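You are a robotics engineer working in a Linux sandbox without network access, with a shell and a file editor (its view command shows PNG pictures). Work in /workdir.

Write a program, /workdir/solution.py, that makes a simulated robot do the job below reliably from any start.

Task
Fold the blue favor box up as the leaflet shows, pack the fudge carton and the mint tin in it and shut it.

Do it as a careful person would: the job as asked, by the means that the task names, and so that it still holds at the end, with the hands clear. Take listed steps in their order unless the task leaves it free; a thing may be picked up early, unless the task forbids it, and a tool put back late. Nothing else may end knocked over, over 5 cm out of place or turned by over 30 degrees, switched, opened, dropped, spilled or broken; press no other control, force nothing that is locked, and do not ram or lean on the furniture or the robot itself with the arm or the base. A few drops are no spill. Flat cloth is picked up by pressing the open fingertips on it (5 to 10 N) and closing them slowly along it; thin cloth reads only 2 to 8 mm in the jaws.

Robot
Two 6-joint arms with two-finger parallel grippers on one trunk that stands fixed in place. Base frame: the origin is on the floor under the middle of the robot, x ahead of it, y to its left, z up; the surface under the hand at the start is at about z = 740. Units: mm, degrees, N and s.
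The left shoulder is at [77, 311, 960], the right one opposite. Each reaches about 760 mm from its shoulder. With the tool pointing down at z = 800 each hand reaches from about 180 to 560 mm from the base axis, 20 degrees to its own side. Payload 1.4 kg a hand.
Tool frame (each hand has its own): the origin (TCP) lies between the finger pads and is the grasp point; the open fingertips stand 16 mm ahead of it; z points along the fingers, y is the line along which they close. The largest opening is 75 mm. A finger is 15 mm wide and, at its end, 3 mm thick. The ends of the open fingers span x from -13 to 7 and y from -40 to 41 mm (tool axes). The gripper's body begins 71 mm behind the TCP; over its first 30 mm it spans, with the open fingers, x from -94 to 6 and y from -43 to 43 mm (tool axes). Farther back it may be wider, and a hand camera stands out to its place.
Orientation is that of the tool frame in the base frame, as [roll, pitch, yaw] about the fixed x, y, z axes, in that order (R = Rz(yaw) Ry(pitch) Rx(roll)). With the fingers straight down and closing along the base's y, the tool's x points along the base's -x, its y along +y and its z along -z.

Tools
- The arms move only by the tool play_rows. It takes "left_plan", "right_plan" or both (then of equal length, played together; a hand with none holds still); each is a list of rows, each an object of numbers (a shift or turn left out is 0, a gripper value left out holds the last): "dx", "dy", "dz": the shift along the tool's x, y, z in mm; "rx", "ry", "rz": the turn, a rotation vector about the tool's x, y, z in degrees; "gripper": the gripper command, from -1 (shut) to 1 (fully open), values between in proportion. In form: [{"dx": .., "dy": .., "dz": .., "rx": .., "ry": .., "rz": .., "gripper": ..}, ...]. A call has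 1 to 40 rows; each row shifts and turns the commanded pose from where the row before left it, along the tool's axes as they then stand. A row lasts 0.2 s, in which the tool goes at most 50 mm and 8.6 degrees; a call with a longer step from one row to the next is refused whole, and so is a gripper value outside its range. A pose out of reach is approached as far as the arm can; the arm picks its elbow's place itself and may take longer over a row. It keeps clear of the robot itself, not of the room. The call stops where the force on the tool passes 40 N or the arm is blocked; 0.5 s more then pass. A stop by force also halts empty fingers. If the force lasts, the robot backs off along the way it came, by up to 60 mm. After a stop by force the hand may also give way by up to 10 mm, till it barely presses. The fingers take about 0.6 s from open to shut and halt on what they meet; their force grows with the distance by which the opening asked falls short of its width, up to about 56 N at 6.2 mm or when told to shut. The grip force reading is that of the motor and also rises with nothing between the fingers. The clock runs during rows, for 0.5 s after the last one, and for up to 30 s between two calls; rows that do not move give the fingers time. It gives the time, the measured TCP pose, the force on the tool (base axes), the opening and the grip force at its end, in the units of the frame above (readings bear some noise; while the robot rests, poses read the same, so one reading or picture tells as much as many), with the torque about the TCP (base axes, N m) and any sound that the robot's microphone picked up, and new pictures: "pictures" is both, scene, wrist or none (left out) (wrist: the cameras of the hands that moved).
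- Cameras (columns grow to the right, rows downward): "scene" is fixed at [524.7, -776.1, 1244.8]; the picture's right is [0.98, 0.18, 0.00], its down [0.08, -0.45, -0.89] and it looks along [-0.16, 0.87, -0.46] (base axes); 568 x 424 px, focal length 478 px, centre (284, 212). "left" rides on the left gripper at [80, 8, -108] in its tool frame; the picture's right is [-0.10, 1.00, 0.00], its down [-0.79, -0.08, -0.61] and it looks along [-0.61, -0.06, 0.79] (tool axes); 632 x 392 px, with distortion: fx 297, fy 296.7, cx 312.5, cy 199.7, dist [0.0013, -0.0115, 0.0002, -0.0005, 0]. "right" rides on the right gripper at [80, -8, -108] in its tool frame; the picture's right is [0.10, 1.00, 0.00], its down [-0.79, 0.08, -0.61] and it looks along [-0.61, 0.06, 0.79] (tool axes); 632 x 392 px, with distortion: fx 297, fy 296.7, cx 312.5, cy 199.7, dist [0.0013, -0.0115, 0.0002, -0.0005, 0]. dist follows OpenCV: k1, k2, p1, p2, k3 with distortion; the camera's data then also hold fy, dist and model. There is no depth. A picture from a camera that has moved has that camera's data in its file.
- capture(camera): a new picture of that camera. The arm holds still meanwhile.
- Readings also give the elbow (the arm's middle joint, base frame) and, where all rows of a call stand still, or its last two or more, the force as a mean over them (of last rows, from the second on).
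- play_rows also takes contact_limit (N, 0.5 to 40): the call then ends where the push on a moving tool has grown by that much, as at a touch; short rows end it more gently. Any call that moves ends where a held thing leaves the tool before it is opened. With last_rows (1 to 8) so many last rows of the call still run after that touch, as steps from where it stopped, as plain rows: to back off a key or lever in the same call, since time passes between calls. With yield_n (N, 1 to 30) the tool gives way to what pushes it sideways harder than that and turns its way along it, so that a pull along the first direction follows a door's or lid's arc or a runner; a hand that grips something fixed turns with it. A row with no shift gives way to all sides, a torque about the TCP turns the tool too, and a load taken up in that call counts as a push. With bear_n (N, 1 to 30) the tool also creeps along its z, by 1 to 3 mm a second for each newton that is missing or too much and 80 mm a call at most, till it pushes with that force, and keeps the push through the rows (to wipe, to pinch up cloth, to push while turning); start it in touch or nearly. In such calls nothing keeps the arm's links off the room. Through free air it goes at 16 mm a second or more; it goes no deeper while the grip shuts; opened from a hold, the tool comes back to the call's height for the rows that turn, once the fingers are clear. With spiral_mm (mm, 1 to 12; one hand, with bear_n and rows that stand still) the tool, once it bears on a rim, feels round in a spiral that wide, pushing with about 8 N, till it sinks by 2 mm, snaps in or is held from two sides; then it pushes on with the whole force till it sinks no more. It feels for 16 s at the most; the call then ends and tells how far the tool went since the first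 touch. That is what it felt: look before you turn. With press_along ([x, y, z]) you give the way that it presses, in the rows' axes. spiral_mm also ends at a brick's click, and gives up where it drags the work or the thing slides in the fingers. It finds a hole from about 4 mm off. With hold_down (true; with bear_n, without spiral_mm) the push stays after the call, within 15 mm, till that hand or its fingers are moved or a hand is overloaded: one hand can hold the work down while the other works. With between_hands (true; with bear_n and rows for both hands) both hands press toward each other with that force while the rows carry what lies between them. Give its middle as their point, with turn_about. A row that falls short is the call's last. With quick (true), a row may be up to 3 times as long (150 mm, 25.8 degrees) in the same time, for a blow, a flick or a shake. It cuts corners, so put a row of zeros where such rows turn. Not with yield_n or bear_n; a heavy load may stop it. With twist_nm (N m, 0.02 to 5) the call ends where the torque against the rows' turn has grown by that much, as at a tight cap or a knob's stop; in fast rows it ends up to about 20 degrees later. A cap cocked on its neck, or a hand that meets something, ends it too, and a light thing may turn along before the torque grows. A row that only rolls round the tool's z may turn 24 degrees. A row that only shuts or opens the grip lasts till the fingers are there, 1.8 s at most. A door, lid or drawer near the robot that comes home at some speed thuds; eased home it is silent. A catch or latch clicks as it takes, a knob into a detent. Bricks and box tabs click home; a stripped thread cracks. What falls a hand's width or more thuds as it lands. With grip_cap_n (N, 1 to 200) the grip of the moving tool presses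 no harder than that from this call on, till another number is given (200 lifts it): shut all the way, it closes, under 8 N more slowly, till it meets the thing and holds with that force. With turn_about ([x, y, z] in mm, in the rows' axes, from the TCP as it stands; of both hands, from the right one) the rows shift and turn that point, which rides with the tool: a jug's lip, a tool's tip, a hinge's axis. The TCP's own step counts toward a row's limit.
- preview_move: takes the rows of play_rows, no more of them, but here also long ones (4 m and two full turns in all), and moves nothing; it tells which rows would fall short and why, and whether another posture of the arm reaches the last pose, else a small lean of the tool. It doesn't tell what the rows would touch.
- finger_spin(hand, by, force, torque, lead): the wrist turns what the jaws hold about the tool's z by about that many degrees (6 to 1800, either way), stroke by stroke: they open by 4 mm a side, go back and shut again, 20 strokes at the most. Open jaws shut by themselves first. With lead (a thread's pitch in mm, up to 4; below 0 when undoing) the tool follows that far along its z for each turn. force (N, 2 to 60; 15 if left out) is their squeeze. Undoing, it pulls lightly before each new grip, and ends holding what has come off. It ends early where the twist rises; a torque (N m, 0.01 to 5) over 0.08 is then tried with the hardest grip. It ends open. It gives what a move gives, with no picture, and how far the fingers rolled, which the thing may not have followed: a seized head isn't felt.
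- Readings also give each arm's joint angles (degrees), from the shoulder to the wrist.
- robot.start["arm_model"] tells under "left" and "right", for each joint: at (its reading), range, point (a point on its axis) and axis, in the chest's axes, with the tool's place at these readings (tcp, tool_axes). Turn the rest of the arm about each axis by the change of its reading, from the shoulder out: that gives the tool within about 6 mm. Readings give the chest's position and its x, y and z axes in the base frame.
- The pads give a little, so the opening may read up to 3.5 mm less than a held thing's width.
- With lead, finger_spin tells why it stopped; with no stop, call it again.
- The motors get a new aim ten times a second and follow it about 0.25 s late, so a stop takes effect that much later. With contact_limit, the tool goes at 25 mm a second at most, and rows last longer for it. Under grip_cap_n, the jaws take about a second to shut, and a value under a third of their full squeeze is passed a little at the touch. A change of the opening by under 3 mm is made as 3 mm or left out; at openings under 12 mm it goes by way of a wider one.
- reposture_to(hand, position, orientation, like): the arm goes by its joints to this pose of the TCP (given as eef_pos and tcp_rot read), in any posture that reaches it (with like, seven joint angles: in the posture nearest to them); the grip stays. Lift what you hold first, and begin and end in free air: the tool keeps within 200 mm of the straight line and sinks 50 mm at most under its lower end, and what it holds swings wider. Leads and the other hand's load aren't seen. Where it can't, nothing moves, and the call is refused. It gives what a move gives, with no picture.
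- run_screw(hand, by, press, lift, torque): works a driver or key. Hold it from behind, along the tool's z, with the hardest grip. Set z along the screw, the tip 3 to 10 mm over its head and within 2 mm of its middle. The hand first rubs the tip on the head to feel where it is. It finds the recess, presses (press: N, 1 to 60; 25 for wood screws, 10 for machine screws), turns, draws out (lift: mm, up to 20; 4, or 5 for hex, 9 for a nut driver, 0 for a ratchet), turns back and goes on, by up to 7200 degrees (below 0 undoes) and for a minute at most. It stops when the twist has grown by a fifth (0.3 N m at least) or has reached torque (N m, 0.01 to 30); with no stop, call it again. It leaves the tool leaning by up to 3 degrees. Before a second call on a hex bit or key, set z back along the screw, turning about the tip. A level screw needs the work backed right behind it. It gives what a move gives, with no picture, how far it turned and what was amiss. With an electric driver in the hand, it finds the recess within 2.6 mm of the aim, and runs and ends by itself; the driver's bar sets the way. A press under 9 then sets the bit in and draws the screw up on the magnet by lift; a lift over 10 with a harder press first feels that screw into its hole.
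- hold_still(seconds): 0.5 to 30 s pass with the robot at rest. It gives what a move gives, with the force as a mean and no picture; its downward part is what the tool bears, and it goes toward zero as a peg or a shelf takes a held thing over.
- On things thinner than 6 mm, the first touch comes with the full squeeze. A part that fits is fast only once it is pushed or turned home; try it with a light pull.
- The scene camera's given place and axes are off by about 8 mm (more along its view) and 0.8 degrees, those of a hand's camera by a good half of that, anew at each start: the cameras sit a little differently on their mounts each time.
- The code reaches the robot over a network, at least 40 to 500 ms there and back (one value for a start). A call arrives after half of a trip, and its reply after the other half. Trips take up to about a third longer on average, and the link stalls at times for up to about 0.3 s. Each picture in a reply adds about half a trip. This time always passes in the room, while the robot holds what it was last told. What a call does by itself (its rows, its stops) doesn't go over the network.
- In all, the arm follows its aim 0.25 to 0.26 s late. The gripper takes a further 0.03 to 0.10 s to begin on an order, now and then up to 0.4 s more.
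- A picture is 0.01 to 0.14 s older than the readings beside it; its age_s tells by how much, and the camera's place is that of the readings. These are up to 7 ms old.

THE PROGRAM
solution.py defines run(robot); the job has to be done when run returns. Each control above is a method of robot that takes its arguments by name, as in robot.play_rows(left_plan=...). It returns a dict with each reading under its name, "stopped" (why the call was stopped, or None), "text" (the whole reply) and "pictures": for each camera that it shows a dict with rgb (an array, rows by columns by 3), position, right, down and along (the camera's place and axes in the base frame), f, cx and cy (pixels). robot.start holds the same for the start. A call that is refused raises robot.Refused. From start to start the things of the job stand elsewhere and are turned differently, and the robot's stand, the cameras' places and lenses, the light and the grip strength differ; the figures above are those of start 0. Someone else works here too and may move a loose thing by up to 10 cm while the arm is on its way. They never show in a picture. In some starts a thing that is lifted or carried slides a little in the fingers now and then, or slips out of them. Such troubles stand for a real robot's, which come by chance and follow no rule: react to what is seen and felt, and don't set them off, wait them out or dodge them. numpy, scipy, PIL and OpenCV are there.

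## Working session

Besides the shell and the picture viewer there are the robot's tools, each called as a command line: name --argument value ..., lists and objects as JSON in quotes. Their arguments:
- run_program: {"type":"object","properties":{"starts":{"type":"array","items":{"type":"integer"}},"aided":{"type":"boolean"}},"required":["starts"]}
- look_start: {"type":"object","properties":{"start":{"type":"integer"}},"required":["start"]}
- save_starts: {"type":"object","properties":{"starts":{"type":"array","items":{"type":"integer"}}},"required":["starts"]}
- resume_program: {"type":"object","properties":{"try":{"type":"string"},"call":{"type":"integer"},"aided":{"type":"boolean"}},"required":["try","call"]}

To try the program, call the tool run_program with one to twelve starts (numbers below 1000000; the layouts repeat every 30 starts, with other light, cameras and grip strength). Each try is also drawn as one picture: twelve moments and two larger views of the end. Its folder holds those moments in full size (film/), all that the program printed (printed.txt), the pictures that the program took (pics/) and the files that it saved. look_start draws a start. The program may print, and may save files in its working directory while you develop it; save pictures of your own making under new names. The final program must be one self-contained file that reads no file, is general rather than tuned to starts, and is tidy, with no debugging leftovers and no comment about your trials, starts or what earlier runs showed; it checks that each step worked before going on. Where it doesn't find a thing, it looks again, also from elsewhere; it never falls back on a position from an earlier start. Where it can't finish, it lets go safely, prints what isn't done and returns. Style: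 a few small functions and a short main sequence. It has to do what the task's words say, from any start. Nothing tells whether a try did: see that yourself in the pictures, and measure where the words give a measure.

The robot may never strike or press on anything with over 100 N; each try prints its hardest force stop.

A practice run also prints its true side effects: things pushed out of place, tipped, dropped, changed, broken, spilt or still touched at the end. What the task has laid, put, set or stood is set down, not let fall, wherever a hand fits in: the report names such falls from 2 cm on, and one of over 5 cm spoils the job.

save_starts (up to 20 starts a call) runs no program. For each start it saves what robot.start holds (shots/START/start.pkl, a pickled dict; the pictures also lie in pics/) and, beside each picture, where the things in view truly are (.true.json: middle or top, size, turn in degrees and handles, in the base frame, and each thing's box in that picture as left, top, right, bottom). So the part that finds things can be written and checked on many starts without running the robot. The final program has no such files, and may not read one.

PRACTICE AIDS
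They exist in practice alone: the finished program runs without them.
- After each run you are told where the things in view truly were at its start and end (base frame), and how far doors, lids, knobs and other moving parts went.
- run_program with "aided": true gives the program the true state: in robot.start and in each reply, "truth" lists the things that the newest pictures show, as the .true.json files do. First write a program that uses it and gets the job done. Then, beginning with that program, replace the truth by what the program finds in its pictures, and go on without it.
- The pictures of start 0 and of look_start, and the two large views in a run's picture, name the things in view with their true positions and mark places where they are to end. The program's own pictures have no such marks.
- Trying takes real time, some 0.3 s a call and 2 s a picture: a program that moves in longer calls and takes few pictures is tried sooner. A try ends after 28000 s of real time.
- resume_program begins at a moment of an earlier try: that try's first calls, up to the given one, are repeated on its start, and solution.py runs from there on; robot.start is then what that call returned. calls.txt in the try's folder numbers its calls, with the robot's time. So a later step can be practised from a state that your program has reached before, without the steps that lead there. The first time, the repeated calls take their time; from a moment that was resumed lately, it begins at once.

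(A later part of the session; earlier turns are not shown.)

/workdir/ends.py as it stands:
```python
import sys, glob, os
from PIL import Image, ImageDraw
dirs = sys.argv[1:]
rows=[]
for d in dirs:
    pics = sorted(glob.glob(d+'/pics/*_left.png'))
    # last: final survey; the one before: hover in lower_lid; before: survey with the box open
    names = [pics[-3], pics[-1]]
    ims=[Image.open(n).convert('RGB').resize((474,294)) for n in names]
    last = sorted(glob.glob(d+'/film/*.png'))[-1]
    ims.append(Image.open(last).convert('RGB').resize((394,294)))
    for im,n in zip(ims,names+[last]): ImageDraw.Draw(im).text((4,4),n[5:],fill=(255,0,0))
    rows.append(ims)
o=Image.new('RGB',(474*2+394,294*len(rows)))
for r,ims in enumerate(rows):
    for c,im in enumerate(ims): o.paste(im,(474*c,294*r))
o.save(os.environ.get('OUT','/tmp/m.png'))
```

View /tmp/e1.png

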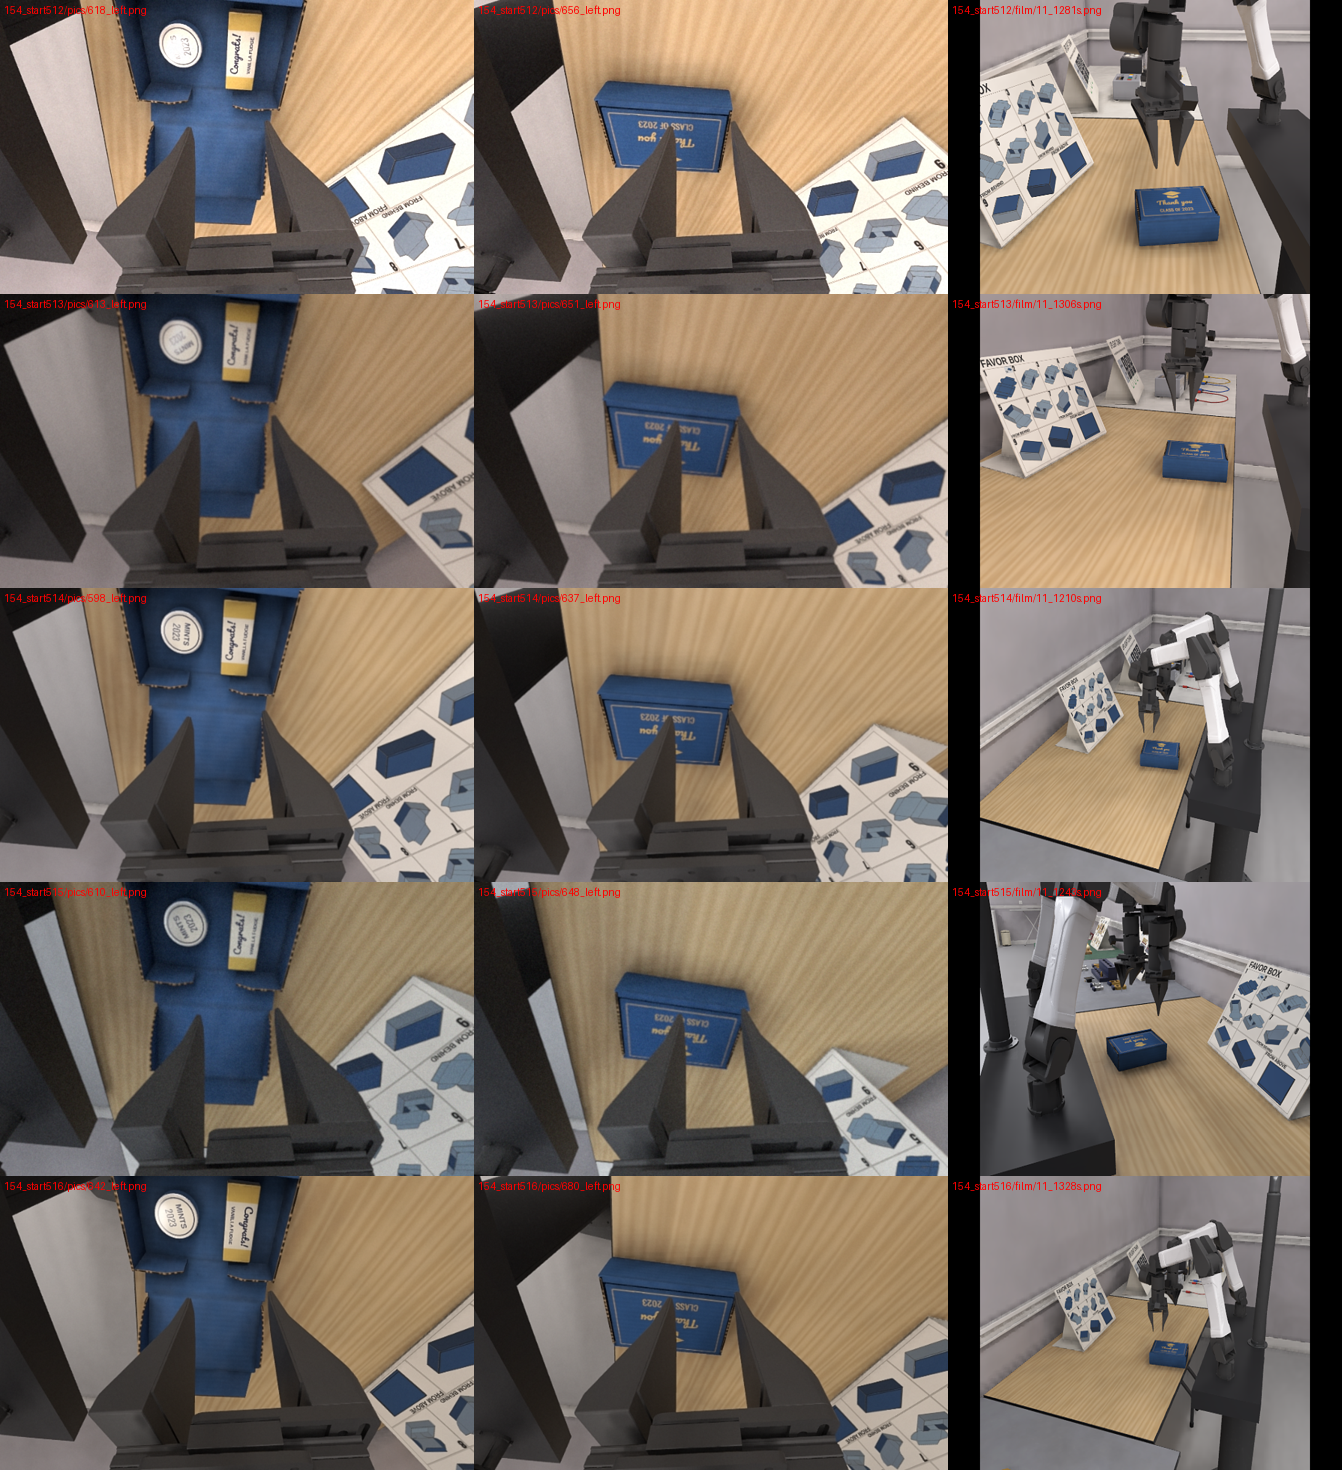

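View /tmp/e2.png

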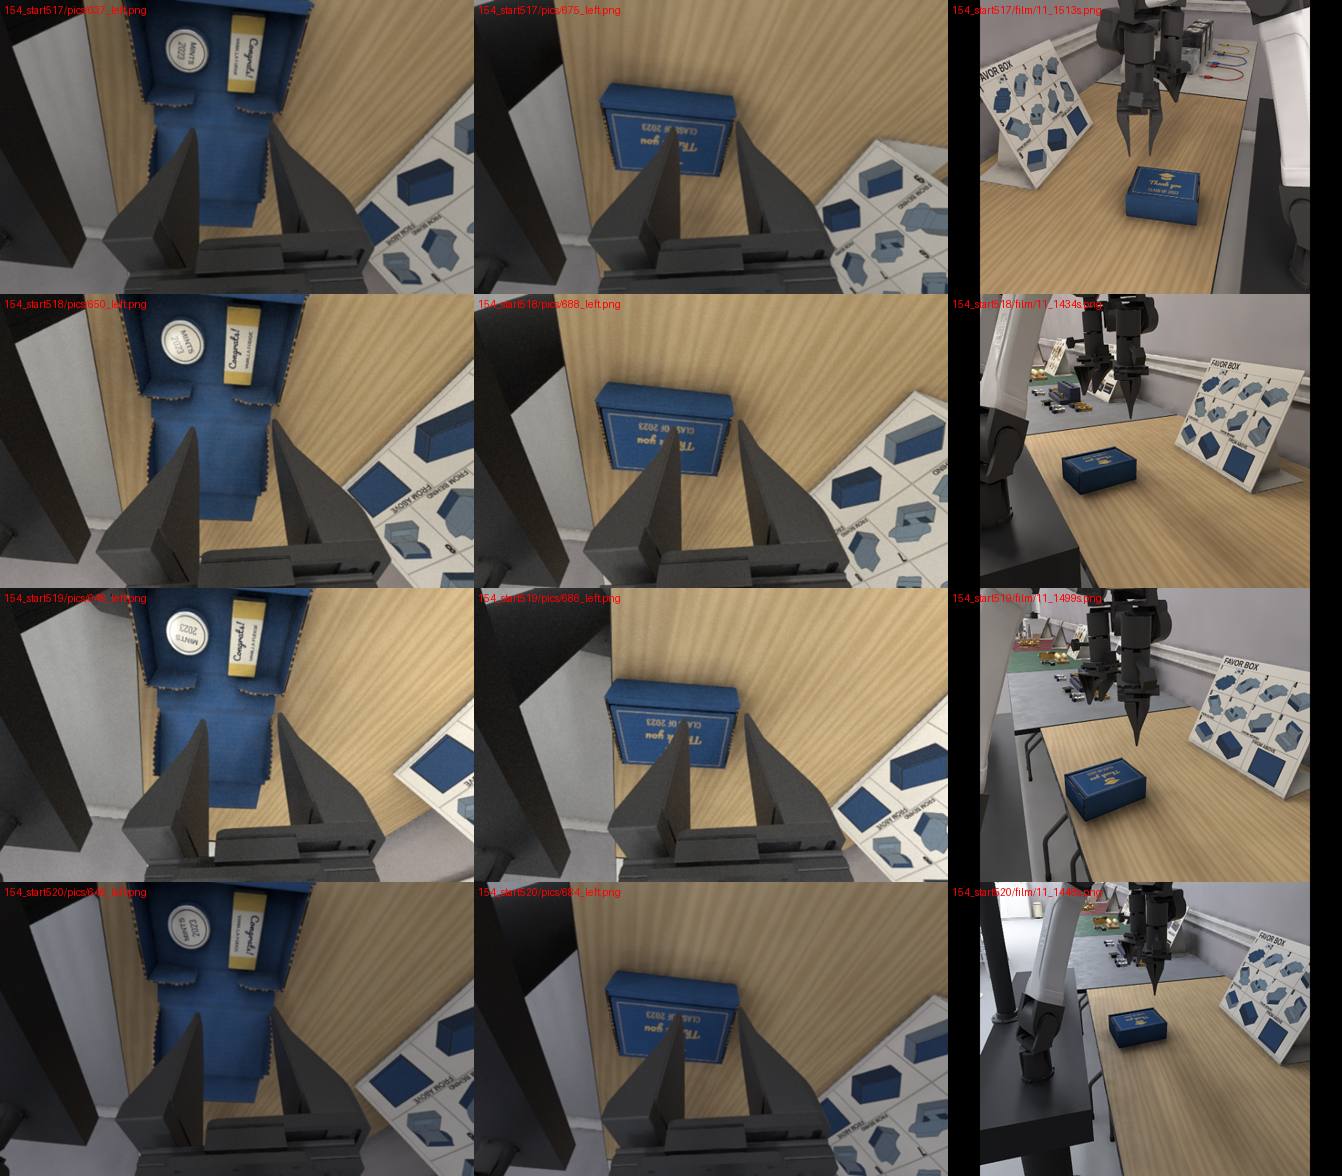

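run_program --starts '[521,522,523,524,525,526,527,528,529]'

```text
start 521: the program ran to its end; ended at 1376 s after 615 calls; force stops 0; side effects: none; picture: runs/155_start521/film.png
truly, at the start (base frame, mm): blue favor box middle [434.0, -120.0, 741.0], turned -55.0 degrees; fudge carton middle [482.0, 146.0, 749.0], turned -35.0 degrees; blue favor box inside top [436.0, -119.0, 743.0], turned -55.0 degrees; mint tin middle [303.0, -339.0, 749.0], turned 91.0 degrees; blue favor box right front ear middle [427.0, -262.0, 741.0], turned to -0.0 degrees (shut 90.0, open 0.0); blue favor box inner wall middle [316.0, -203.0, 741.0], turned to -0.0 degrees (shut 90.0, open 0.0); blue favor box wall top middle [339.0, -187.0, 741.0], turned to -0.0 degrees (shut 90.0, open 0.0); blue favor box front wall middle [363.0, -170.0, 741.0], turned to -0.0 degrees (shut 90.0, open 0.0); blue favor box right side middle [499.0, -212.0, 741.0], turned to -0.0 degrees (shut 90.0, open 0.0); blue favor box left front ear middle [298.0, -78.0, 741.0], turned to -0.0 degrees (shut 90.0, open 0.0); blue favor box right back ear middle [570.0, -162.0, 741.0], turned to 0.0 degrees (shut 90.0, open 0.0); blue favor box back wall middle [506.0, -70.0, 741.0], turned to -0.0 degrees (shut 90.0, open 0.0); blue favor box left side middle [370.0, -28.0, 741.0], turned to -0.0 degrees (shut 90.0, open 0.0); blue favor box left back ear middle [441.0, 22.0, 741.0], turned to 0.0 degrees (shut 90.0, open 0.0); blue favor box right lid wing middle [633.0, -104.0, 741.0], turned to 0.0 degrees (shut 90.0, open 0.0); blue favor box lid middle [573.0, -23.0, 741.0], turned to -0.0 degrees (shut 90.0, open 0.0)
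truly, at the end (base frame, mm): blue favor box wall top middle [371.0, 102.0, 793.0], turned to 83.5 degrees (shut 90.0, open 0.0); blue favor box front wall middle [371.0, 105.0, 767.0], turned to 89.5 degrees (shut 90.0, open 0.0); blue favor box inner wall middle [371.0, 98.0, 768.0], turned to 95.7 degrees (shut 90.0, open 0.0); blue favor box lid flap middle [372.0, 94.0, 769.0], turned to 85.8 degrees (shut 90.0, open 0.0); blue favor box back wall middle [387.0, -18.0, 767.0], turned to 87.6 degrees (shut 90.0, open 0.0); blue favor box lid middle [380.0, 37.0, 791.0], turned to 93.8 degrees (shut 90.0, open 0.0); blue favor box left side middle [465.0, 55.0, 767.0], turned to 89.6 degrees (shut 90.0, open 0.0); blue favor box right lid wing middle [299.0, 29.0, 772.0], turned to 92.9 degrees (shut 90.0, open 0.0); blue favor box right side middle [293.0, 33.0, 767.0], turned to 89.5 degrees (shut 90.0, open 0.0); leaflet middle [814.0, -217.0, 873.0], turned -102.0 degrees
truly, parts that move: blue favor box right front ear turns from 90 (shut) to 0 (open) degrees: -0 at the start, -30.2 to 150.2 on the way, 89.6 at the end; blue favor box inner wall turns from 90 (shut) to 0 (open) degrees: -0 at the start, -1 to 111.6 on the way, 95.7 at the end; blue favor box wall top turns from 90 (shut) to 0 (open) degrees: -0 at the start, -0 to 98.5 on the way, 83.5 at the end; blue favor box front wall turns from 90 (shut) to 0 (open) degrees: -0 at the start, -0 to 90.6 on the way, 89.5 at the end; blue favor box right side turns from 90 (shut) to 0 (open) degrees: -0 at the start, -0 to 147.3 on the way, 89.5 at the end; blue favor box left front ear turns from 90 (shut) to 0 (open) degrees: -0 at the start, -27.9 to 149.6 on the way, 89.6 at the end; blue favor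 box right back ear turns from 90 (shut) to 0 (open) degrees: 0 at the start, -30.2 to 148.4 on the way, 89.5 at the end; blue favor box back wall turns from 90 (shut) to 0 (open) degrees: -0 at the start, -7.1 to 90.5 on the way, 87.6 at the end
The box is folded, packed and shut.

start 522: the program ran to its end; ended at 1518 s after 607 calls; force stops 0; side effects: none; picture: runs/155_start522/film.png
truly, at the start (base frame, mm): blue favor box middle [319.0, -27.0, 741.0], turned -84.0 degrees; fudge carton middle [300.0, 165.0, 749.0], turned -170.0 degrees; blue favor box inside top [321.0, -26.0, 743.0], turned -84.0 degrees; mint tin middle [465.0, -220.0, 749.0], turned -120.0 degrees; blue favor box left side middle [307.0, 85.0, 741.0], turned to -0.0 degrees (shut 90.0, open 0.0); blue favor box left back ear middle [393.0, 94.0, 741.0], turned to 0.0 degrees (shut 90.0, open 0.0); blue favor box left front ear middle [220.0, 75.0, 741.0], turned to -0.0 degrees (shut 90.0, open 0.0); blue favor box left lid wing middle [479.0, 93.0, 741.0], turned to 0.0 degrees (shut 90.0, open 0.0); blue favor box back wall middle [406.0, -17.0, 741.0], turned to -0.0 degrees (shut 90.0, open 0.0); blue favor box front wall middle [233.0, -37.0, 741.0], turned to -0.0 degrees (shut 90.0, open 0.0); blue favor box wall top middle [204.0, -40.0, 741.0], turned to -0.0 degrees (shut 90.0, open 0.0); blue favor box inner wall middle [176.0, -43.0, 741.0], turned to -0.0 degrees (shut 90.0, open 0.0); blue favor box lid middle [487.0, -8.0, 741.0], turned to -0.0 degrees (shut 90.0, open 0.0); blue favor box right side middle [332.0, -138.0, 741.0], turned to -0.0 degrees (shut 90.0, open 0.0); blue favor box right back ear middle [418.0, -128.0, 741.0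], turned to 0.0 degrees (shut 90.0, open 0.0); blue favor box lid flap middle [564.0, 1.0, 741.0], turned to -0.0 degrees (shut 90.0, open 0.0)
truly, at the end (base frame, mm): blue favor box wall top middle [346.0, 98.0, 793.0], turned to 86.1 degrees (shut 90.0, open 0.0); blue favor box front wall middle [346.0, 102.0, 767.0], turned to 89.5 degrees (shut 90.0, open 0.0); blue favor box inner wall middle [347.0, 95.0, 768.0], turned to 93.2 degrees (shut 90.0, open 0.0); blue favor box lid flap middle [347.0, 90.0, 769.0], turned to 86.1 degrees (shut 90.0, open 0.0); blue favor box back wall middle [363.0, -22.0, 767.0], turned to 87.6 degrees (shut 90.0, open 0.0); blue favor box lid middle [355.0, 33.0, 791.0], turned to 93.5 degrees (shut 90.0, open 0.0); blue favor box left lid wing middle [435.0, 47.0, 773.0], turned to 93.4 degrees (shut 90.0, open 0.0); blue favor box left side middle [440.0, 52.0, 767.0], turned to 90.0 degrees (shut 90.0, open 0.0); blue favor box right lid wing middle [274.0, 25.0, 773.0], turned to 92.1 degrees (shut 90.0, open 0.0); blue favor box right side middle [268.0, 29.0, 767.0], turned to 89.5 degrees (shut 90.0, open 0.0); leaflet middle [786.0, -155.0, 873.0], turned -88.0 degrees
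truly, parts that move: blue favor box left side turns from 90 (shut) to 0 (open) degrees: -0 at the start, -0 to 157.3 on the way, 90 at the end; blue favor box left back ear turns from 90 (shut) to 0 (open) degrees: 0 at the start, -66.7 to 147.2 on the way, 89.5 at the end; blue favor box left front ear turns from 90 (shut) to 0 (open) degrees: -0 at the start, -63.7 to 146.5 on the way, 89.6 at the end; blue favor box left lid wing turns from 90 (shut) to 0 (open) degrees: 0 at the start, 0 to 158 on the way, 93.4 at the end; blue favor box back wall turns from 90 (shut) to 0 (open) degrees: -0 at the start, -2.6 to 90.5 on the way, 87.6 at the end; blue favor box front wall turns from 90 (shut) to 0 (open) degrees: -0 at the start, -0.1 to 90.6 on the way, 89.5 at the end; blue favor box wall top turns from 90 (shut) to 0 (open) degrees: -0 at the start, -0 to 98.6 on the way, 86.1 at the end; blue favor box inner wall turns from 90 (shut) to 0 (open) degrees: -0 at the start, -0.5 to 111 on the way, 93.2 at the end
The box is folded, packed and shut.

start 523: the program ran to its end; ended at 1300 s after 613 calls; force stops 0; side effects: none; picture: runs/155_start523/film.png
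truly, at the start (base frame, mm): blue favor box middle [360.0, 47.0, 741.0], turned -88.0 degrees; fudge carton middle [484.0, 260.0, 749.0], turned 25.0 degrees; blue favor box inside top [362.0, 47.0, 743.0], turned -88.0 degrees; mint tin middle [432.0, -319.0, 749.0], turned 113.0 degrees; blue favor box right front ear middle [276.0, -67.0, 741.0], turned to -0.0 degrees (shut 90.0, open 0.0); blue favor box right side middle [363.0, -65.0, 741.0], turned to -0.0 degrees (shut 90.0, open 0.0); blue favor box right back ear middle [450.0, -62.0, 741.0], turned to 0.0 degrees (shut 90.0, open 0.0); blue favor box front wall middle [273.0, 45.0, 741.0], turned to -0.0 degrees (shut 90.0, open 0.0); blue favor box wall top middle [244.0, 44.0, 741.0], turned to -0.0 degrees (shut 90.0, open 0.0); blue favor box inner wall middle [216.0, 43.0, 741.0], turned to -0.0 degrees (shut 90.0, open 0.0); blue favor box back wall middle [447.0, 50.0, 741.0], turned to -0.0 degrees (shut 90.0, open 0.0); blue favor box right lid wing middle [535.0, -48.0, 741.0], turned to 0.0 degrees (shut 90.0, open 0.0); blue favor box left front ear middle [269.0, 157.0, 741.0], turned to -0.0 degrees (shut 90.0, open 0.0); blue favor box lid middle [529.0, 52.0, 741.0], turned to -0.0 degrees (shut 90.0, open 0.0); blue favor box left side middle [357.0, 160.0, 741.0], turned to -0.0 degrees (shut 90.0, open 0.0); blue favor box left back ear middle [444.0, 162.0, 741.0], turned to 0.0 degrees (shut 90.0, open 0.0)
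truly, at the end (base frame, mm): blue favor box wall top middle [345.0, 103.0, 793.0], turned to 86.8 degrees (shut 90.0, open 0.0); blue favor box front wall middle [345.0, 106.0, 767.0], turned to 89.5 degrees (shut 90.0, open 0.0); blue favor box inner wall middle [346.0, 99.0, 768.0], turned to 92.8 degrees (shut 90.0, open 0.0); blue favor box lid flap middle [346.0, 95.0, 769.0], turned to 85.9 degrees (shut 90.0, open 0.0); blue favor box back wall middle [362.0, -17.0, 767.0], turned to 87.9 degrees (shut 90.0, open 0.0); blue favor box lid middle [354.0, 38.0, 791.0], turned to 93.5 degrees (shut 90.0, open 0.0); blue favor box left lid wing middle [435.0, 52.0, 772.0], turned to 91.0 degrees (shut 90.0, open 0.0); blue favor box left side middle [439.0, 57.0, 767.0], turned to 91.1 degrees (shut 90.0, open 0.0); blue favor box right lid wing middle [274.0, 29.0, 772.0], turned to 92.7 degrees (shut 90.0, open 0.0); blue favor box right side middle [268.0, 33.0, 767.0], turned to 89.5 degrees (shut 90.0, open 0.0)
truly, parts that move: blue favor box right front ear turns from 90 (shut) to 0 (open) degrees: -0 at the start, -62.8 to 150.9 on the way, 89.6 at the end; blue favor box right side turns from 90 (shut) to 0 (open) degrees: -0 at the start, -0 to 157.2 on the way, 89.5 at the end; blue favor box right back ear turns from 90 (shut) to 0 (open) degrees: 0 at the start, -66.7 to 149.1 on the way, 89.5 at the end; blue favor box front wall turns from 90 (shut) to 0 (open) degrees: -0 at the start, -0 to 90.6 on the way, 89.5 at the end; blue favor box wall top turns from 90 (shut) to 0 (open) degrees: -0 at the start, -0 to 98.8 on the way, 86.8 at the end; blue favor box inner wall turns from 90 (shut) to 0 (open) degrees: -0 at the start, -0 to 111.8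 on the way, 92.8 at the end; blue favor box back wall turns from 90 (shut) to 0 (open) degrees: -0 at the start, -5.4 to 90.5 on the way, 87.9 at the end; blue favor box right lid wing turns from 90 (shut) to 0 (open) degrees: 0 at the start, 0 to 156.4 on the way, 92.7 at the end
The box is folded, packed and shut.

start 524: the program ran to its end; ended at 1431 s after 611 calls; force stops 0; side effects: none; picture: runs/155_start524/film.png
truly, at the start (base frame, mm): blue favor box middle [352.0, -75.0, 741.0], turned -73.0 degrees; fudge carton middle [466.0, 299.0, 749.0], turned 136.0 degrees; blue favor box inside top [354.0, -75.0, 743.0], turned -73.0 degrees; mint tin middle [435.0, -275.0, 749.0], turned 44.0 degrees; blue favor box left side middle [319.0, 32.0, 741.0], turned to -0.0 degrees (shut 90.0, open 0.0); blue favor box left back ear middle [402.0, 57.0, 741.0], turned to 0.0 degrees (shut 90.0, open 0.0); blue favor box right front ear middle [303.0, -208.0, 741.0], turned to -0.0 degrees (shut 90.0, open 0.0); blue favor box left front ear middle [235.0, 5.0, 741.0], turned to -0.0 degrees (shut 90.0, open 0.0); blue favor box right side middle [386.0, -182.0, 741.0], turned to -0.0 degrees (shut 90.0, open 0.0); blue favor box left lid wing middle [486.0, 72.0, 741.0], turned to 0.0 degrees (shut 90.0, open 0.0); blue favor box front wall middle [269.0, -102.0, 741.0], turned to -0.0 degrees (shut 90.0, open 0.0); blue favor box wall top middle [242.0, -110.0, 741.0], turned to -0.0 degrees (shut 90.0, open 0.0); blue favor box right back ear middle [469.0, -156.0, 741.0], turned to 0.0 degrees (shut 90.0, open 0.0); blue favor box back wall middle [436.0, -49.0, 741.0], turned to -0.0 degrees (shut 90.0, open 0.0); blue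 favor box inner wall middle [214.0, -119.0, 741.0], turned to -0.0 degrees (shut 90.0, open 0.0); blue favor box lid middle [514.0, -25.0, 741.0], turned to -0.0 degrees (shut 90.0, open 0.0)
truly, at the end (base frame, mm): blue favor box middle [349.0, 41.0, 741.0], turned -172.0 degrees; blue favor box wall top middle [341.0, 99.0, 793.0], turned to 90.1 degrees (shut 90.0, open 0.0); blue favor box front wall middle [340.0, 102.0, 767.0], turned to 89.4 degrees (shut 90.0, open 0.0); blue favor box inner wall middle [341.0, 95.0, 767.0], turned to 89.1 degrees (shut 90.0, open 0.0); blue favor box lid flap middle [342.0, 90.0, 768.0], turned to 85.6 degrees (shut 90.0, open 0.0); blue favor box back wall middle [358.0, -21.0, 767.0], turned to 87.6 degrees (shut 90.0, open 0.0); blue favor box lid middle [350.0, 34.0, 791.0], turned to 94.2 degrees (shut 90.0, open 0.0); blue favor box left lid wing middle [430.0, 47.0, 772.0], turned to 92.3 degrees (shut 90.0, open 0.0); blue favor box left side middle [434.0, 53.0, 767.0], turned to 91.3 degrees (shut 90.0, open 0.0); blue favor box right lid wing middle [269.0, 25.0, 772.0], turned to 91.6 degrees (shut 90.0, open 0.0); blue favor box right side middle [263.0, 29.0, 767.0], turned to 89.6 degrees (shut 90.0, open 0.0); leaflet middle [772.0, -40.0, 873.0], turned -110.0 degrees
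truly, parts that move: blue favor box left side turns from 90 (shut) to 0 (open) degrees: -0 at the start, -0 to 157.3 on the way, 91.3 at the end; blue favor box left back ear turns from 90 (shut) to 0 (open) degrees: 0 at the start, -66.8 to 147.8 on the way, 89.5 at the end; blue favor box right front ear turns from 90 (shut) to 0 (open) degrees: -0 at the start, -37.6 to 149.9 on the way, 89.6 at the end; blue favor box left front ear turns from 90 (shut) to 0 (open) degrees: -0 at the start, -63.1 to 150.5 on the way, 89.6 at the end; blue favor box right side turns from 90 (shut) to 0 (open) degrees: -0 at the start, -0 to 149.1 on the way, 89.6 at the end; blue favor box left lid wing turns from 90 (shut) to 0 (open) degrees: 0 at the start, 0 to 156.3 on the way, 92.3 at the end; blue favor box front wall turns from 90 (shut) to 0 (open) degrees: -0 at the start, -0 to 90.6 on the way, 89.4 at the end; blue favor box wall top turns from 90 (shut) to 0 (open) degrees: -0 at the start, -0 to 98.6 on the way, 90.1 at the end
The box is folded, packed and shut.

start 525: the program ran to its end; ended at 1506 s after 607 calls; force stops 0; side effects: none; picture: runs/155_start525/film.png
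truly, at the start (base frame, mm): blue favor box middle [364.0, 48.0, 741.0], turned -87.0 degrees; fudge carton middle [456.0, 378.0, 749.0], turned 118.0 degrees; blue favor box inside top [365.0, 48.0, 743.0], turned -87.0 degrees; mint tin middle [474.0, -160.0, 749.0], turned 130.0 degrees; blue favor box left side middle [357.0, 160.0, 741.0], turned to -0.0 degrees (shut 90.0, open 0.0); blue favor box left front ear middle [270.0, 155.0, 741.0], turned to -0.0 degrees (shut 90.0, open 0.0); blue favor box left back ear middle [444.0, 164.0, 741.0], turned to 0.0 degrees (shut 90.0, open 0.0); blue favor box front wall middle [276.0, 43.0, 741.0], turned to -0.0 degrees (shut 90.0, open 0.0); blue favor box left lid wing middle [530.0, 158.0, 741.0], turned to 0.0 degrees (shut 90.0, open 0.0); blue favor box wall top middle [248.0, 41.0, 741.0], turned to -0.0 degrees (shut 90.0, open 0.0); blue favor box back wall middle [451.0, 53.0, 741.0], turned to -0.0 degrees (shut 90.0, open 0.0); blue favor box inner wall middle [219.0, 40.0, 741.0], turned to -0.0 degrees (shut 90.0, open 0.0); blue favor box lid middle [533.0, 57.0, 741.0], turned to -0.0 degrees (shut 90.0, open 0.0); blue favor box right side middle [370.0, -64.0, 741.0], turned to -0.0 degrees (shut 90.0, open 0.0); blue favor box right front ear middle [282.0, -69.0, 741.0], turned to -0.0 degrees (shut 90.0, open 0.0); blue favor box lid flap middle [610.0, 61.0, 741.0], turned to -0.0 degrees (shut 90.0, open 0.0)
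truly, at the end (base frame, mm): blue favor box middle [358.0, 48.0, 741.0], turned -174.0 degrees; blue favor box wall top middle [352.0, 106.0, 793.0], turned to 89.9 degrees (shut 90.0, open 0.0); blue favor box front wall middle [352.0, 109.0, 767.0], turned to 89.4 degrees (shut 90.0, open 0.0); blue favor box lid flap middle [353.0, 98.0, 770.0], turned to 86.3 degrees (shut 90.0, open 0.0); blue favor box inner wall middle [352.0, 102.0, 767.0], turned to 89.4 degrees (shut 90.0, open 0.0); blue favor box back wall middle [364.0, -15.0, 767.0], turned to 87.6 degrees (shut 90.0, open 0.0); blue favor box lid middle [358.0, 40.0, 792.0], turned to 93.3 degrees (shut 90.0, open 0.0); blue favor box left lid wing middle [439.0, 51.0, 773.0], turned to 92.2 degrees (shut 90.0, open 0.0); blue favor box left side middle [443.0, 56.0, 767.0], turned to 90.7 degrees (shut 90.0, open 0.0); blue favor box right lid wing middle [278.0, 35.0, 773.0], turned to 95.4 degrees (shut 90.0, open 0.0); blue favor box right side middle [271.0, 39.0, 767.0], turned to 89.5 degrees (shut 90.0, open 0.0); leaflet middle [770.0, 83.0, 873.0], turned -96.0 degrees
truly, parts that move: blue favor box left side turns from 90 (shut) to 0 (open) degrees: -0 at the start, -0 to 156.4 on the way, 90.7 at the end; blue favor box left front ear turns from 90 (shut) to 0 (open) degrees: -0 at the start, -63.2 to 151 on the way, 89.6 at the end; blue favor box left back ear turns from 90 (shut) to 0 (open) degrees: 0 at the start, -63.2 to 147.6 on the way, 89.5 at the end; blue favor box front wall turns from 90 (shut) to 0 (open) degrees: -0 at the start, -0 to 90.6 on the way, 89.4 at the end; blue favor box left lid wing turns from 90 (shut) to 0 (open) degrees: 0 at the start, 0 to 155.2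 on the way, 92.2 at the end; blue favor box wall top turns from 90 (shut) to 0 (open) degrees: -0 at the start, -0 to 98.9 on the way, 89.9 at the end; blue favor box back wall turns from 90 (shut) to 0 (open) degrees: -0 at the start, -3.3 to 90.5 on the way, 87.6 at the end; blue favor box inner wall turns from 90 (shut) to 0 (open) degrees: -0 at the start, -0.5 to 109.6 on the way, 89.4 at the end
The box is folded, packed and shut.

start 526: the program ran to its end; ended at 1363 s after 606 calls; force stops 0; side effects: none; picture: runs/155_start526/film.png
truly, at the start (base frame, mm): blue favor box middle [315.0, -37.0, 741.0], turned -87.0 degrees; fudge carton middle [431.0, 257.0, 749.0], turned -7.0 degrees; blue favor box inside top [317.0, -37.0, 743.0], turned -87.0 degrees; mint tin middle [370.0, -269.0, 749.0], turned -18.0 degrees; blue favor box right side middle [322.0, -149.0, 741.0], turned to -0.0 degrees (shut 90.0, open 0.0); blue favor box right front ear middle [234.0, -154.0, 741.0], turned to -0.0 degrees (shut 90.0, open 0.0); blue favor box right back ear middle [408.0, -144.0, 741.0], turned to 0.0 degrees (shut 90.0, open 0.0); blue favor box left side middle [309.0, 75.0, 741.0], turned to -0.0 degrees (shut 90.0, open 0.0); blue favor box left front ear middle [222.0, 70.0, 741.0], turned to -0.0 degrees (shut 90.0, open 0.0); blue favor box front wall middle [228.0, -42.0, 741.0], turned to -0.0 degrees (shut 90.0, open 0.0); blue favor box back wall middle [403.0, -32.0, 741.0], turned to -0.0 degrees (shut 90.0, open 0.0); blue favor box wall top middle [199.0, -44.0, 741.0], turned to -0.0 degrees (shut 90.0, open 0.0); blue favor box inner wall middle [171.0, -45.0, 741.0], turned to -0.0 degrees (shut 90.0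, open 0.0); blue favor box left back ear middle [396.0, 79.0, 741.0], turned to 0.0 degrees (shut 90.0, open 0.0); blue favor box right lid wing middle [493.0, -128.0, 741.0], turned to 0.0 degrees (shut 90.0, open 0.0); blue favor box lid middle [484.0, -28.0, 741.0], turned to -0.0 degrees (shut 90.0, open 0.0)
truly, at the end (base frame, mm): blue favor box wall top middle [360.0, 102.0, 793.0], turned to 83.0 degrees (shut 90.0, open 0.0); blue favor box front wall middle [359.0, 105.0, 767.0], turned to 89.5 degrees (shut 90.0, open 0.0); blue favor box inner wall middle [360.0, 98.0, 768.0], turned to 96.2 degrees (shut 90.0, open 0.0); blue favor box lid flap middle [361.0, 94.0, 769.0], turned to 86.0 degrees (shut 90.0, open 0.0); blue favor box back wall middle [375.0, -18.0, 767.0], turned to 87.6 degrees (shut 90.0, open 0.0); blue favor box lid middle [368.0, 37.0, 791.0], turned to 93.7 degrees (shut 90.0, open 0.0); blue favor box left lid wing middle [448.0, 50.0, 772.0], turned to 92.3 degrees (shut 90.0, open 0.0); blue favor box left side middle [452.0, 55.0, 767.0], turned to 91.1 degrees (shut 90.0, open 0.0); blue favor box right lid wing middle [287.0, 29.0, 773.0], turned to 91.7 degrees (shut 90.0, open 0.0); blue favor box right side middle [281.0, 33.0, 767.0], turned to 89.5 degrees (shut 90.0, open 0.0); leaflet middle [774.0, 27.0, 873.0], turned -84.0 degrees
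truly, parts that move: blue favor box right side turns from 90 (shut) to 0 (open) degrees: -0 at the start, -0 to 147.7 on the way, 89.5 at the end; blue favor box right front ear turns from 90 (shut) to 0 (open) degrees: -0 at the start, -31.6 to 150.4 on the way, 89.6 at the end; blue favor box right back ear turns from 90 (shut) to 0 (open) degrees: 0 at the start, -31.6 to 149.6 on the way, 89.4 at the end; blue favor box left side turns from 90 (shut) to 0 (open) degrees: -0 at the start, -0 to 148.3 on the way, 91.1 at the end; blue favor box left front ear turns from 90 (shut) to 0 (open) degrees: -0 at the start, -34.2 to 150.1 on the way, 89.6 at the end; blue favor box front wall turns from 90 (shut) to 0 (open) degrees: -0 at the start, -0 to 90.5 on the way, 89.5 at the end; blue favor box back wall turns from 90 (shut) to 0 (open) degrees: -0 at the start, -5 to 90.5 on the way, 87.6 at the end; blue favor box wall top turns from 90 (shut) to 0 (open) degrees: -0 at the start, -0 to 98.3 on the way, 83 at the end
The box is folded, packed and shut.

start 527: the program ran to its end; ended at 1277 s after 610 calls; force stops 0; side effects: none; picture: runs/155_start527/film.png
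truly, at the start (base frame, mm): blue favor box middle [360.0, 101.0, 741.0], turned -176.0 degrees; fudge carton middle [532.0, 336.0, 749.0], turned 10.0 degrees; blue favor box inside top [360.0, 100.0, 743.0], turned -176.0 degrees; mint tin middle [281.0, -230.0, 749.0], turned 20.0 degrees; blue favor box right back ear middle [253.0, 8.0, 741.0], turned to 0.0 degrees (shut 90.0, open 0.0); blue favor box right lid wing middle [270.0, -77.0, 741.0], turned to 0.0 degrees (shut 90.0, open 0.0); blue favor box back wall middle [365.0, 14.0, 741.0], turned to -0.0 degrees (shut 90.0, open 0.0); blue favor box lid middle [371.0, -67.0, 741.0], turned to -0.0 degrees (shut 90.0, open 0.0); blue favor box right side middle [248.0, 94.0, 741.0], turned to -0.0 degrees (shut 90.0, open 0.0); blue favor box lid flap middle [376.0, -145.0, 741.0], turned to 0.0 degrees (shut 90.0, open 0.0); blue favor box left lid wing middle [471.0, -64.0, 741.0], turned to 0.0 degrees (shut 90.0, open 0.0); blue favor box right front ear middle [242.0, 182.0, 741.0], turned to -0.0 degrees (shut 90.0, open 0.0); blue favor box left back ear middle [477.0, 22.0, 741.0], turned to 0.0 degrees (shut 90.0, open 0.0); blue favor box front wall middle [354.0, 189.0, 741.0], turned to -0.0 degrees (shut 90.0, open 0.0); blue favor box left side middle [472.0, 109.0, 741.0], turned to -0.0 degrees (shut 90.0, open 0.0); blue favor box wall top middle [352.0, 217.0, 741.0], turned to -0.0 degrees (shut 90.0, open 0.0)
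truly, at the end (base frame, mm): blue favor box wall top middle [366.0, 96.0, 793.0], turned to 85.8 degrees (shut 90.0, open 0.0); blue favor box front wall middle [366.0, 99.0, 767.0], turned to 89.5 degrees (shut 90.0, open 0.0); blue favor box inner wall middle [367.0, 92.0, 768.0], turned to 93.4 degrees (shut 90.0, open 0.0); blue favor box lid flap middle [367.0, 88.0, 769.0], turned to 86.0 degrees (shut 90.0, open 0.0); blue favor box back wall middle [379.0, -25.0, 767.0], turned to 87.6 degrees (shut 90.0, open 0.0); blue favor box lid middle [373.0, 31.0, 791.0], turned to 93.7 degrees (shut 90.0, open 0.0); blue favor box left lid wing middle [454.0, 42.0, 772.0], turned to 91.6 degrees (shut 90.0, open 0.0); blue favor box left side middle [458.0, 47.0, 767.0], turned to 91.0 degrees (shut 90.0, open 0.0); blue favor box right lid wing middle [292.0, 24.0, 773.0], turned to 92.9 degrees (shut 90.0, open 0.0); blue favor box right side middle [286.0, 28.0, 767.0], turned to 89.5 degrees (shut 90.0, open 0.0); leaflet middle [741.0, 199.0, 873.0], turned -83.0 degrees
truly, parts that move: blue favor box right back ear turns from 90 (shut) to 0 (open) degrees: 0 at the start, -34.5 to 148.2 on the way, 89.4 at the end; blue favor box right lid wing turns from 90 (shut) to 0 (open) degrees: 0 at the start, 0 to 156.7 on the way, 92.9 at the end; blue favor box back wall turns from 90 (shut) to 0 (open) degrees: -0 at the start, -4.1 to 90.5 on the way, 87.6 at the end; blue favor box lid turns from 90 (shut) to 0 (open) degrees: -0 at the start, -0.1 to 93.8 on the way, 93.7 at the end; blue favor box right side turns from 90 (shut) to 0 (open) degrees: -0 at the start, -0 to 148.3 on the way, 89.5 at the end; blue favor box lid flap turns from 90 (shut)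 to 0 (open) degrees: 0 at the start, 0 to 108.4 on the way, 86 at the end; blue favor box left lid wing turns from 90 (shut) to 0 (open) degrees: 0 at the start, 0 to 154.6 on the way, 91.6 at the end; blue favor box right front ear turns from 90 (shut) to 0 (open) degrees: -0 at the start, -34.5 to 150.3 on the way, 89.6 at the end
Trouble while trying to fold the front wall, wall top, inner wall: the panel slipped off the finger
The box is folded, packed and shut.

start 528: the program ran to its end; ended at 1314 s after 579 calls; force stops 0; side effects: none; picture: runs/155_start528/film.png
truly, at the start (base frame, mm): blue favor box middle [447.0, -149.0, 741.0], turned -41.0 degrees; fudge carton middle [430.0, 136.0, 749.0], turned -81.0 degrees; blue favor box inside top [449.0, -148.0, 743.0], turned -41.0 degrees; mint tin middle [350.0, -424.0, 749.0], turned 179.0 degrees; blue favor box inner wall middle [352.0, -258.0, 741.0], turned to -0.0 degrees (shut 90.0, open 0.0); blue favor box wall top middle [371.0, -237.0, 741.0], turned to -0.0 degrees (shut 90.0, open 0.0); blue favor box front wall middle [390.0, -215.0, 741.0], turned to -0.0 degrees (shut 90.0, open 0.0); blue favor box right front ear middle [474.0, -289.0, 741.0], turned to -0.0 degrees (shut 90.0, open 0.0); blue favor box left side middle [363.0, -75.0, 741.0], turned to -0.0 degrees (shut 90.0, open 0.0); blue favor box left front ear middle [305.0, -141.0, 741.0], turned to -0.0 degrees (shut 90.0, open 0.0); blue favor box left back ear middle [420.0, -10.0, 741.0], turned to 0.0 degrees (shut 90.0, open 0.0); blue favor box right side middle [532.0, -223.0, 741.0], turned to -0.0 degrees (shut 90.0, open 0.0); blue favor box left lid wing middle [485.0, 47.0,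 741.0], turned to 0.0 degrees (shut 90.0, open 0.0); blue favor box back wall middle [505.0, -84.0, 741.0], turned to -0.0 degrees (shut 90.0, open 0.0); blue favor box right back ear middle [589.0, -158.0, 741.0], turned to 0.0 degrees (shut 90.0, open 0.0); blue favor box lid middle [559.0, -22.0, 741.0], turned to -0.0 degrees (shut 90.0, open 0.0)
truly, at the end (base frame, mm): blue favor box wall top middle [364.0, 105.0, 793.0], turned to 86.1 degrees (shut 90.0, open 0.0); blue favor box front wall middle [364.0, 109.0, 767.0], turned to 89.5 degrees (shut 90.0, open 0.0); blue favor box inner wall middle [365.0, 102.0, 768.0], turned to 93.2 degrees (shut 90.0, open 0.0); blue favor box lid flap middle [365.0, 97.0, 768.0], turned to 85.3 degrees (shut 90.0, open 0.0); blue favor box back wall middle [379.0, -15.0, 767.0], turned to 87.6 degrees (shut 90.0, open 0.0); blue favor box lid middle [372.0, 40.0, 791.0], turned to 94.2 degrees (shut 90.0, open 0.0); blue favor box left side middle [457.0, 57.0, 767.0], turned to 90.4 degrees (shut 90.0, open 0.0); blue favor box right lid wing middle [292.0, 33.0, 772.0], turned to 93.3 degrees (shut 90.0, open 0.0); blue favor box right side middle [286.0, 37.0, 767.0], turned to 90.6 degrees (shut 90.0, open 0.0)
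truly, parts that move: blue favor box inner wall turns from 90 (shut) to 0 (open) degrees: -0 at the start, -1.6 to 111.7 on the way, 93.2 at the end; blue favor box wall top turns from 90 (shut) to 0 (open) degrees: -0 at the start, -0 to 98.2 on the way, 86.1 at the end; blue favor box front wall turns from 90 (shut) to 0 (open) degrees: -0 at the start, -0 to 90.6 on the way, 89.5 at the end; blue favor box right front ear turns from 90 (shut) to 0 (open) degrees: -0 at the start, -31.8 to 149.9 on the way, 89.6 at the end; blue favor box left side turns from 90 (shut) to 0 (open) degrees: -0 at the start, -0 to 147.5 on the way, 90.4 at the end; blue favor box left front ear turns from 90 (shut) to 0 (open) degrees: -0 at the start, -30.9 to 150.2 on the way, 89.6 at the end; blue favor box left back ear turns from 90 (shut) to 0 (open) degrees: 0 at the start, -30.9 to 145.4 on the way, 89.5 at the end; blue favor box right side turns from 90 (shut) to 0 (open) degrees: -0 at the start, -0 to 147.7 on the way, 90.6 at the end
The box is folded, packed and shut.

start 529: the program ran to its end; ended at 1623 s after 645 calls; force stops 0; side effects: none; picture: runs/155_start529/film.png
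truly, at the start (base frame, mm): blue favor box middle [423.0, 166.0, 741.0], turned -88.0 degrees; fudge carton middle [405.0, 365.0, 749.0], turned -106.0 degrees; blue favor box inside top [425.0, 167.0, 743.0], turned -88.0 degrees; mint tin middle [509.0, -180.0, 749.0], turned -142.0 degrees; blue favor box left front ear middle [332.0, 276.0, 741.0], turned to -0.0 degrees (shut 90.0, open 0.0); blue favor box wall top middle [307.0, 163.0, 741.0], turned to -0.0 degrees (shut 90.0, open 0.0); blue favor box inner wall middle [279.0, 162.0, 741.0], turned to -0.0 degrees (shut 90.0, open 0.0); blue favor box front wall middle [336.0, 164.0, 741.0], turned to -0.0 degrees (shut 90.0, open 0.0); blue favor box left side middle [420.0, 279.0, 741.0], turned to -0.0 degrees (shut 90.0, open 0.0); blue favor box right front ear middle [339.0, 52.0, 741.0], turned to -0.0 degrees (shut 90.0, open 0.0); blue favor box left back ear middle [506.0, 281.0, 741.0], turned to 0.0 degrees (shut 90.0, open 0.0); blue favor box right side middle [427.0, 54.0, 741.0], turned to -0.0 degrees (shut 90.0, open 0.0); blue favor box back wall middle [510.0, 169.0, 741.0], turned to -0.0 degrees (shut 90.0, open 0.0); blue favor box right back ear middle [514.0, 57.0, 741.0], turned to 0.0 degrees (shut 90.0, open 0.0); blue favor box left lid wing middle [592.0, 273.0, 741.0], turned to 0.0 degrees (shut 90.0, open 0.0); blue favor box lid middle [592.0, 172.0, 741.0], turned to -0.0 degrees (shut 90.0, open 0.0)
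truly, at the end (base frame, mm): blue favor box wall top middle [378.0, 106.0, 793.0], turned to 86.5 degrees (shut 90.0, open 0.0); blue favor box front wall middle [378.0, 109.0, 767.0], turned to 89.4 degrees (shut 90.0, open 0.0); blue favor box inner wall middle [379.0, 102.0, 768.0], turned to 92.7 degrees (shut 90.0, open 0.0); blue favor box lid flap middle [380.0, 97.0, 769.0], turned to 85.9 degrees (shut 90.0, open 0.0); blue favor box back wall middle [396.0, -14.0, 767.0], turned to 87.6 degrees (shut 90.0, open 0.0); blue favor box lid middle [388.0, 41.0, 791.0], turned to 93.8 degrees (shut 90.0, open 0.0); blue favor box left side middle [472.0, 60.0, 767.0], turned to 90.8 degrees (shut 90.0, open 0.0); blue favor box right lid wing middle [308.0, 31.0, 772.0], turned to 94.7 degrees (shut 90.0, open 0.0); blue favor box right side middle [301.0, 35.0, 767.0], turned to 89.5 degrees (shut 90.0, open 0.0)
truly, parts that move: blue favor box left front ear turns from 90 (shut) to 0 (open) degrees: -0 at the start, -28.5 to 148.6 on the way, 89.6 at the end; blue favor box wall top turns from 90 (shut) to 0 (open) degrees: -0 at the start, -0 to 98.3 on the way, 86.5 at the end; blue favor box inner wall turns from 90 (shut) to 0 (open) degrees: -0 at the start, -1.6 to 111.9 on the way, 92.7 at the end; blue favor box front wall turns from 90 (shut) to 0 (open) degrees: -0 at the start, -0.4 to 90.6 on the way, 89.4 at the end; blue favor box left side turns from 90 (shut) to 0 (open) degrees: -0 at the start, -0 to 147 on the way, 90.8 at the end; blue favor box right front ear turns from 90 (shut) to 0 (open) degrees: -0 at the start, -30.4 to 150.3 on the way, 89.6 at the end; blue favor box left back ear turns from 90 (shut) to 0 (open) degrees: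 0 at the start, -28.5 to 147.1 on the way, 89.5 at the end; blue favor box right side turns from 90 (shut) to 0 (open) degrees: -0 at the start, -0 to 147.4 on the way, 89.5 at the end
Trouble while trying to fold the lid flap: the panel slipped off the finger
Trouble while trying to pack the mint tin: the mint tin is not in the right hand
The box is folded, packed and shut.
```

```bash
cd /workdir && grep -n "is not in the" -B22 -A30 solution.py | sed -n 1,120p; head -5 runs/154_start517/calls.txt; tail -5 runs/154_start517/calls.txt
```

```text
796-    rig.make_room(arm)
797-    for _ in range(6):
798-        rig.travel({arm: [lifted(grasp_at(arm, name, place), 70, 75)]}, rest=1)
799-        votes, *seen = rig.views([arm])[0].find(name)
800-        if not votes:
801-            break
802-        shift, place = np.hypot(*(seen - place)[:2]), np.array(seen)
803-        way = grasp_at(arm, name, place)
804-        if shift < 15 and abs(way.axes[2, 1]) > sin(17):  # the outer finger would pass over it
805-            place += draw_near(rig, arm, way)
806-        elif shift < 15:
807-            rig.move({arm: [lifted(way, 30, LABELS[name][1] + 25)]}, speed=12, fix=1)
808-            rig.move({arm: [lifted(way, 2), way]})
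809-            if arm.pose()[0][2] < way.point[2] + 9:  # else a fingertip stands on the thing
810-                rig.grip(arm, 0, grip_cap_n=22)
811-                check_held(arm, name)
812-                return arm
813-    raise Failed(f'the {name} is not where it was')
814-
815-
816-def check_held(arm, name):
817-    if abs(arm.width - LABELS[name][1]) > 6:
818:        raise Failed(f'the {name} is not in the {arm.side} hand')
819-
820-
821-def carry_thing(rig, arm, name, path):
822-    for way in path:
823-        rig.travel({arm: [way]}, speed=20)
824-        check_held(arm, name)
825-
826-
827-def set_down(rig, arm, name, way):
828-    """Sets the held thing down, allowing for where it sits in the fingers, and lets go."""
829-    view = rig.views([arm])[0]
830-    tip = view.tcp + view.tool @ TIP
831-    votes, x, y, _ = view.find(name, tip[2] + 18)
832-    off = np.array([x - tip[0], y - tip[1], 0]) @ view.tool[:, 0]
833-    way = way._replace(point=way.point - way.axes[:, 0] * (off if votes > 1 and abs(off) < 25 else 0))
834-    rig.move({arm: [Way(np.r_[way.point[:2], arm.goal.point[2]], way.axes), lifted(way, 8)]}, speed=10, fix=1)
835-    rig.move({arm: [way._replace(force=-3 * Z)]}, speed=5)
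836-    rig.grip(arm, arm.width + 12, grip_cap_n=200)
837-    rig.withdraw([arm])
838-
839-
840-def set_aside(rig, name):
841-    """Moves a thing to a bare spot of the table beyond the room that the folding needs."""
842-    place = locate(rig, name)
843-    side = int(place[1] < 0)
844-    farthest = rig.ends[rig.arms[side].side] - 45
845-    if abs(place[1]) > min(385, farthest - 30) and np.hypot(place[0] - 60, abs(place[1]) - 300) < 465:
846-        return True
847-    view = rig.overlook(*LOOKOUTS[1])[side]
848-    patch = np.stack(np.meshgrid(np.arange(-60, 61, 10), np.arange(-45, 46, 10), [0]), -1)
1 1.3 s play_rows
2 2.9 s play_rows
3 6.4 s play_rows
4 7.5 s play_rows
5 11.1 s play_rows
610 1502.4 s hold_still
611 1505.2 s play_rows
612 1508.3 s play_rows
613 1511.7 s play_rows
614 1512.8 s play_rows
```

```bash
cd /workdir && OUT=/tmp/e1.png python3 ends.py runs/155_start521 runs/155_start522 runs/155_start523 runs/155_start524 runs/155_start525 && OUT=/tmp/e2.png python3 ends.py runs/155_start526 runs/155_start527 runs/155_start528 runs/155_start529
python3 - <<'E'
import glob
from PIL import Image, ImageDraw
rows=[]
for r in ['154_start517','154_start519','155_start529']:
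    fs=sorted(glob.glob(f'/workdir/runs/{r}/pics/*.png'))
    print(r,[f.split('/')[-1] for f in fs[-34:]])
E
cat runs/15[345]_start5*/printed.txt | sort | uniq -c; grep -l "slipped" runs/15[345]_start5*/printed.txt; cmp solution.py runs/155_start529/solution.py && cmp solution.py runs/153_start500/solution.py && echo unchanged
```

```text
154_start517 ['560_left.png', '560_right.png', '563_left.png', '578_left.png', '578_right.png', '580_left.png', '580_right.png', '582_left.png', '582_right.png', '586_left.png', '595_left.png', '602_left.png', '602_right.png', '604_left.png', '604_right.png', '606_left.png', '606_right.png', '608_left.png', '608_right.png', '610_left.png', '610_right.png', '612_left.png', '612_right.png', '615_right.png', '626_right.png', '633_left.png', '633_right.png', '635_left.png', '635_right.png', '637_left.png', '637_right.png', '639_left.png', '675_left.png', '675_right.png']
154_start519 ['571_left.png', '571_right.png', '573_left.png', '573_right.png', '576_left.png', '591_left.png', '591_right.png', '593_left.png', '593_right.png', '595_left.png', '595_right.png', '599_left.png', '608_left.png', '615_left.png', '615_right.png', '617_left.png', '617_right.png', '619_left.png', '619_right.png', '621_left.png', '621_right.png', '623_left.png', '623_right.png', '626_right.png', '637_right.png', '644_left.png', '644_right.png', '646_left.png', '646_right.png', '648_left.png', '648_right.png', '650_left.png', '686_left.png', '686_right.png']
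155_start529 ['596_left.png', '596_right.png', '598_left.png', '598_right.png', '601_left.png', '611_left.png', '618_left.png', '618_right.png', '620_left.png', '620_right.png', '622_left.png', '622_right.png', '624_left.png', '624_right.png', '626_left.png', '626_right.png', '629_right.png', '642_left.png', '642_right.png', '644_left.png', '644_right.png', '646_left.png', '646_right.png', '649_right.png', '659_right.png', '666_left.png', '666_right.png', '668_left.png', '668_right.png', '670_left.png', '670_right.png', '672_left.png', '709_left.png', '709_right.png']
     30 The box is folded, packed and shut.
      1 Trouble while trying to find the blank: the blank is not to be seen
      3 Trouble while trying to fold the front wall, wall top, inner wall: the panel slipped off the finger
      1 Trouble while trying to fold the left lid wing: the panel slipped off the finger
      1 Trouble while trying to fold the left side: the panel slipped off the finger
      3 Trouble while trying to fold the lid flap: the panel slipped off the finger
      1 Trouble while trying to fold the right lid wing: the panel slipped off the finger
      1 Trouble while trying to fold the right side: the panel slipped off the finger
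      2 Trouble while trying to pack the fudge carton: the fudge carton is not in the left hand
      1 Trouble while trying to pack the mint tin: the mint tin is not in the right hand
runs/153_start504/printed.txt
runs/153_start508/printed.txt
runs/154_start515/printed.txt
runs/154_start518/printed.txt
runs/155_start527/printed.txt
runs/155_start529/printed.txt
unchanged
```

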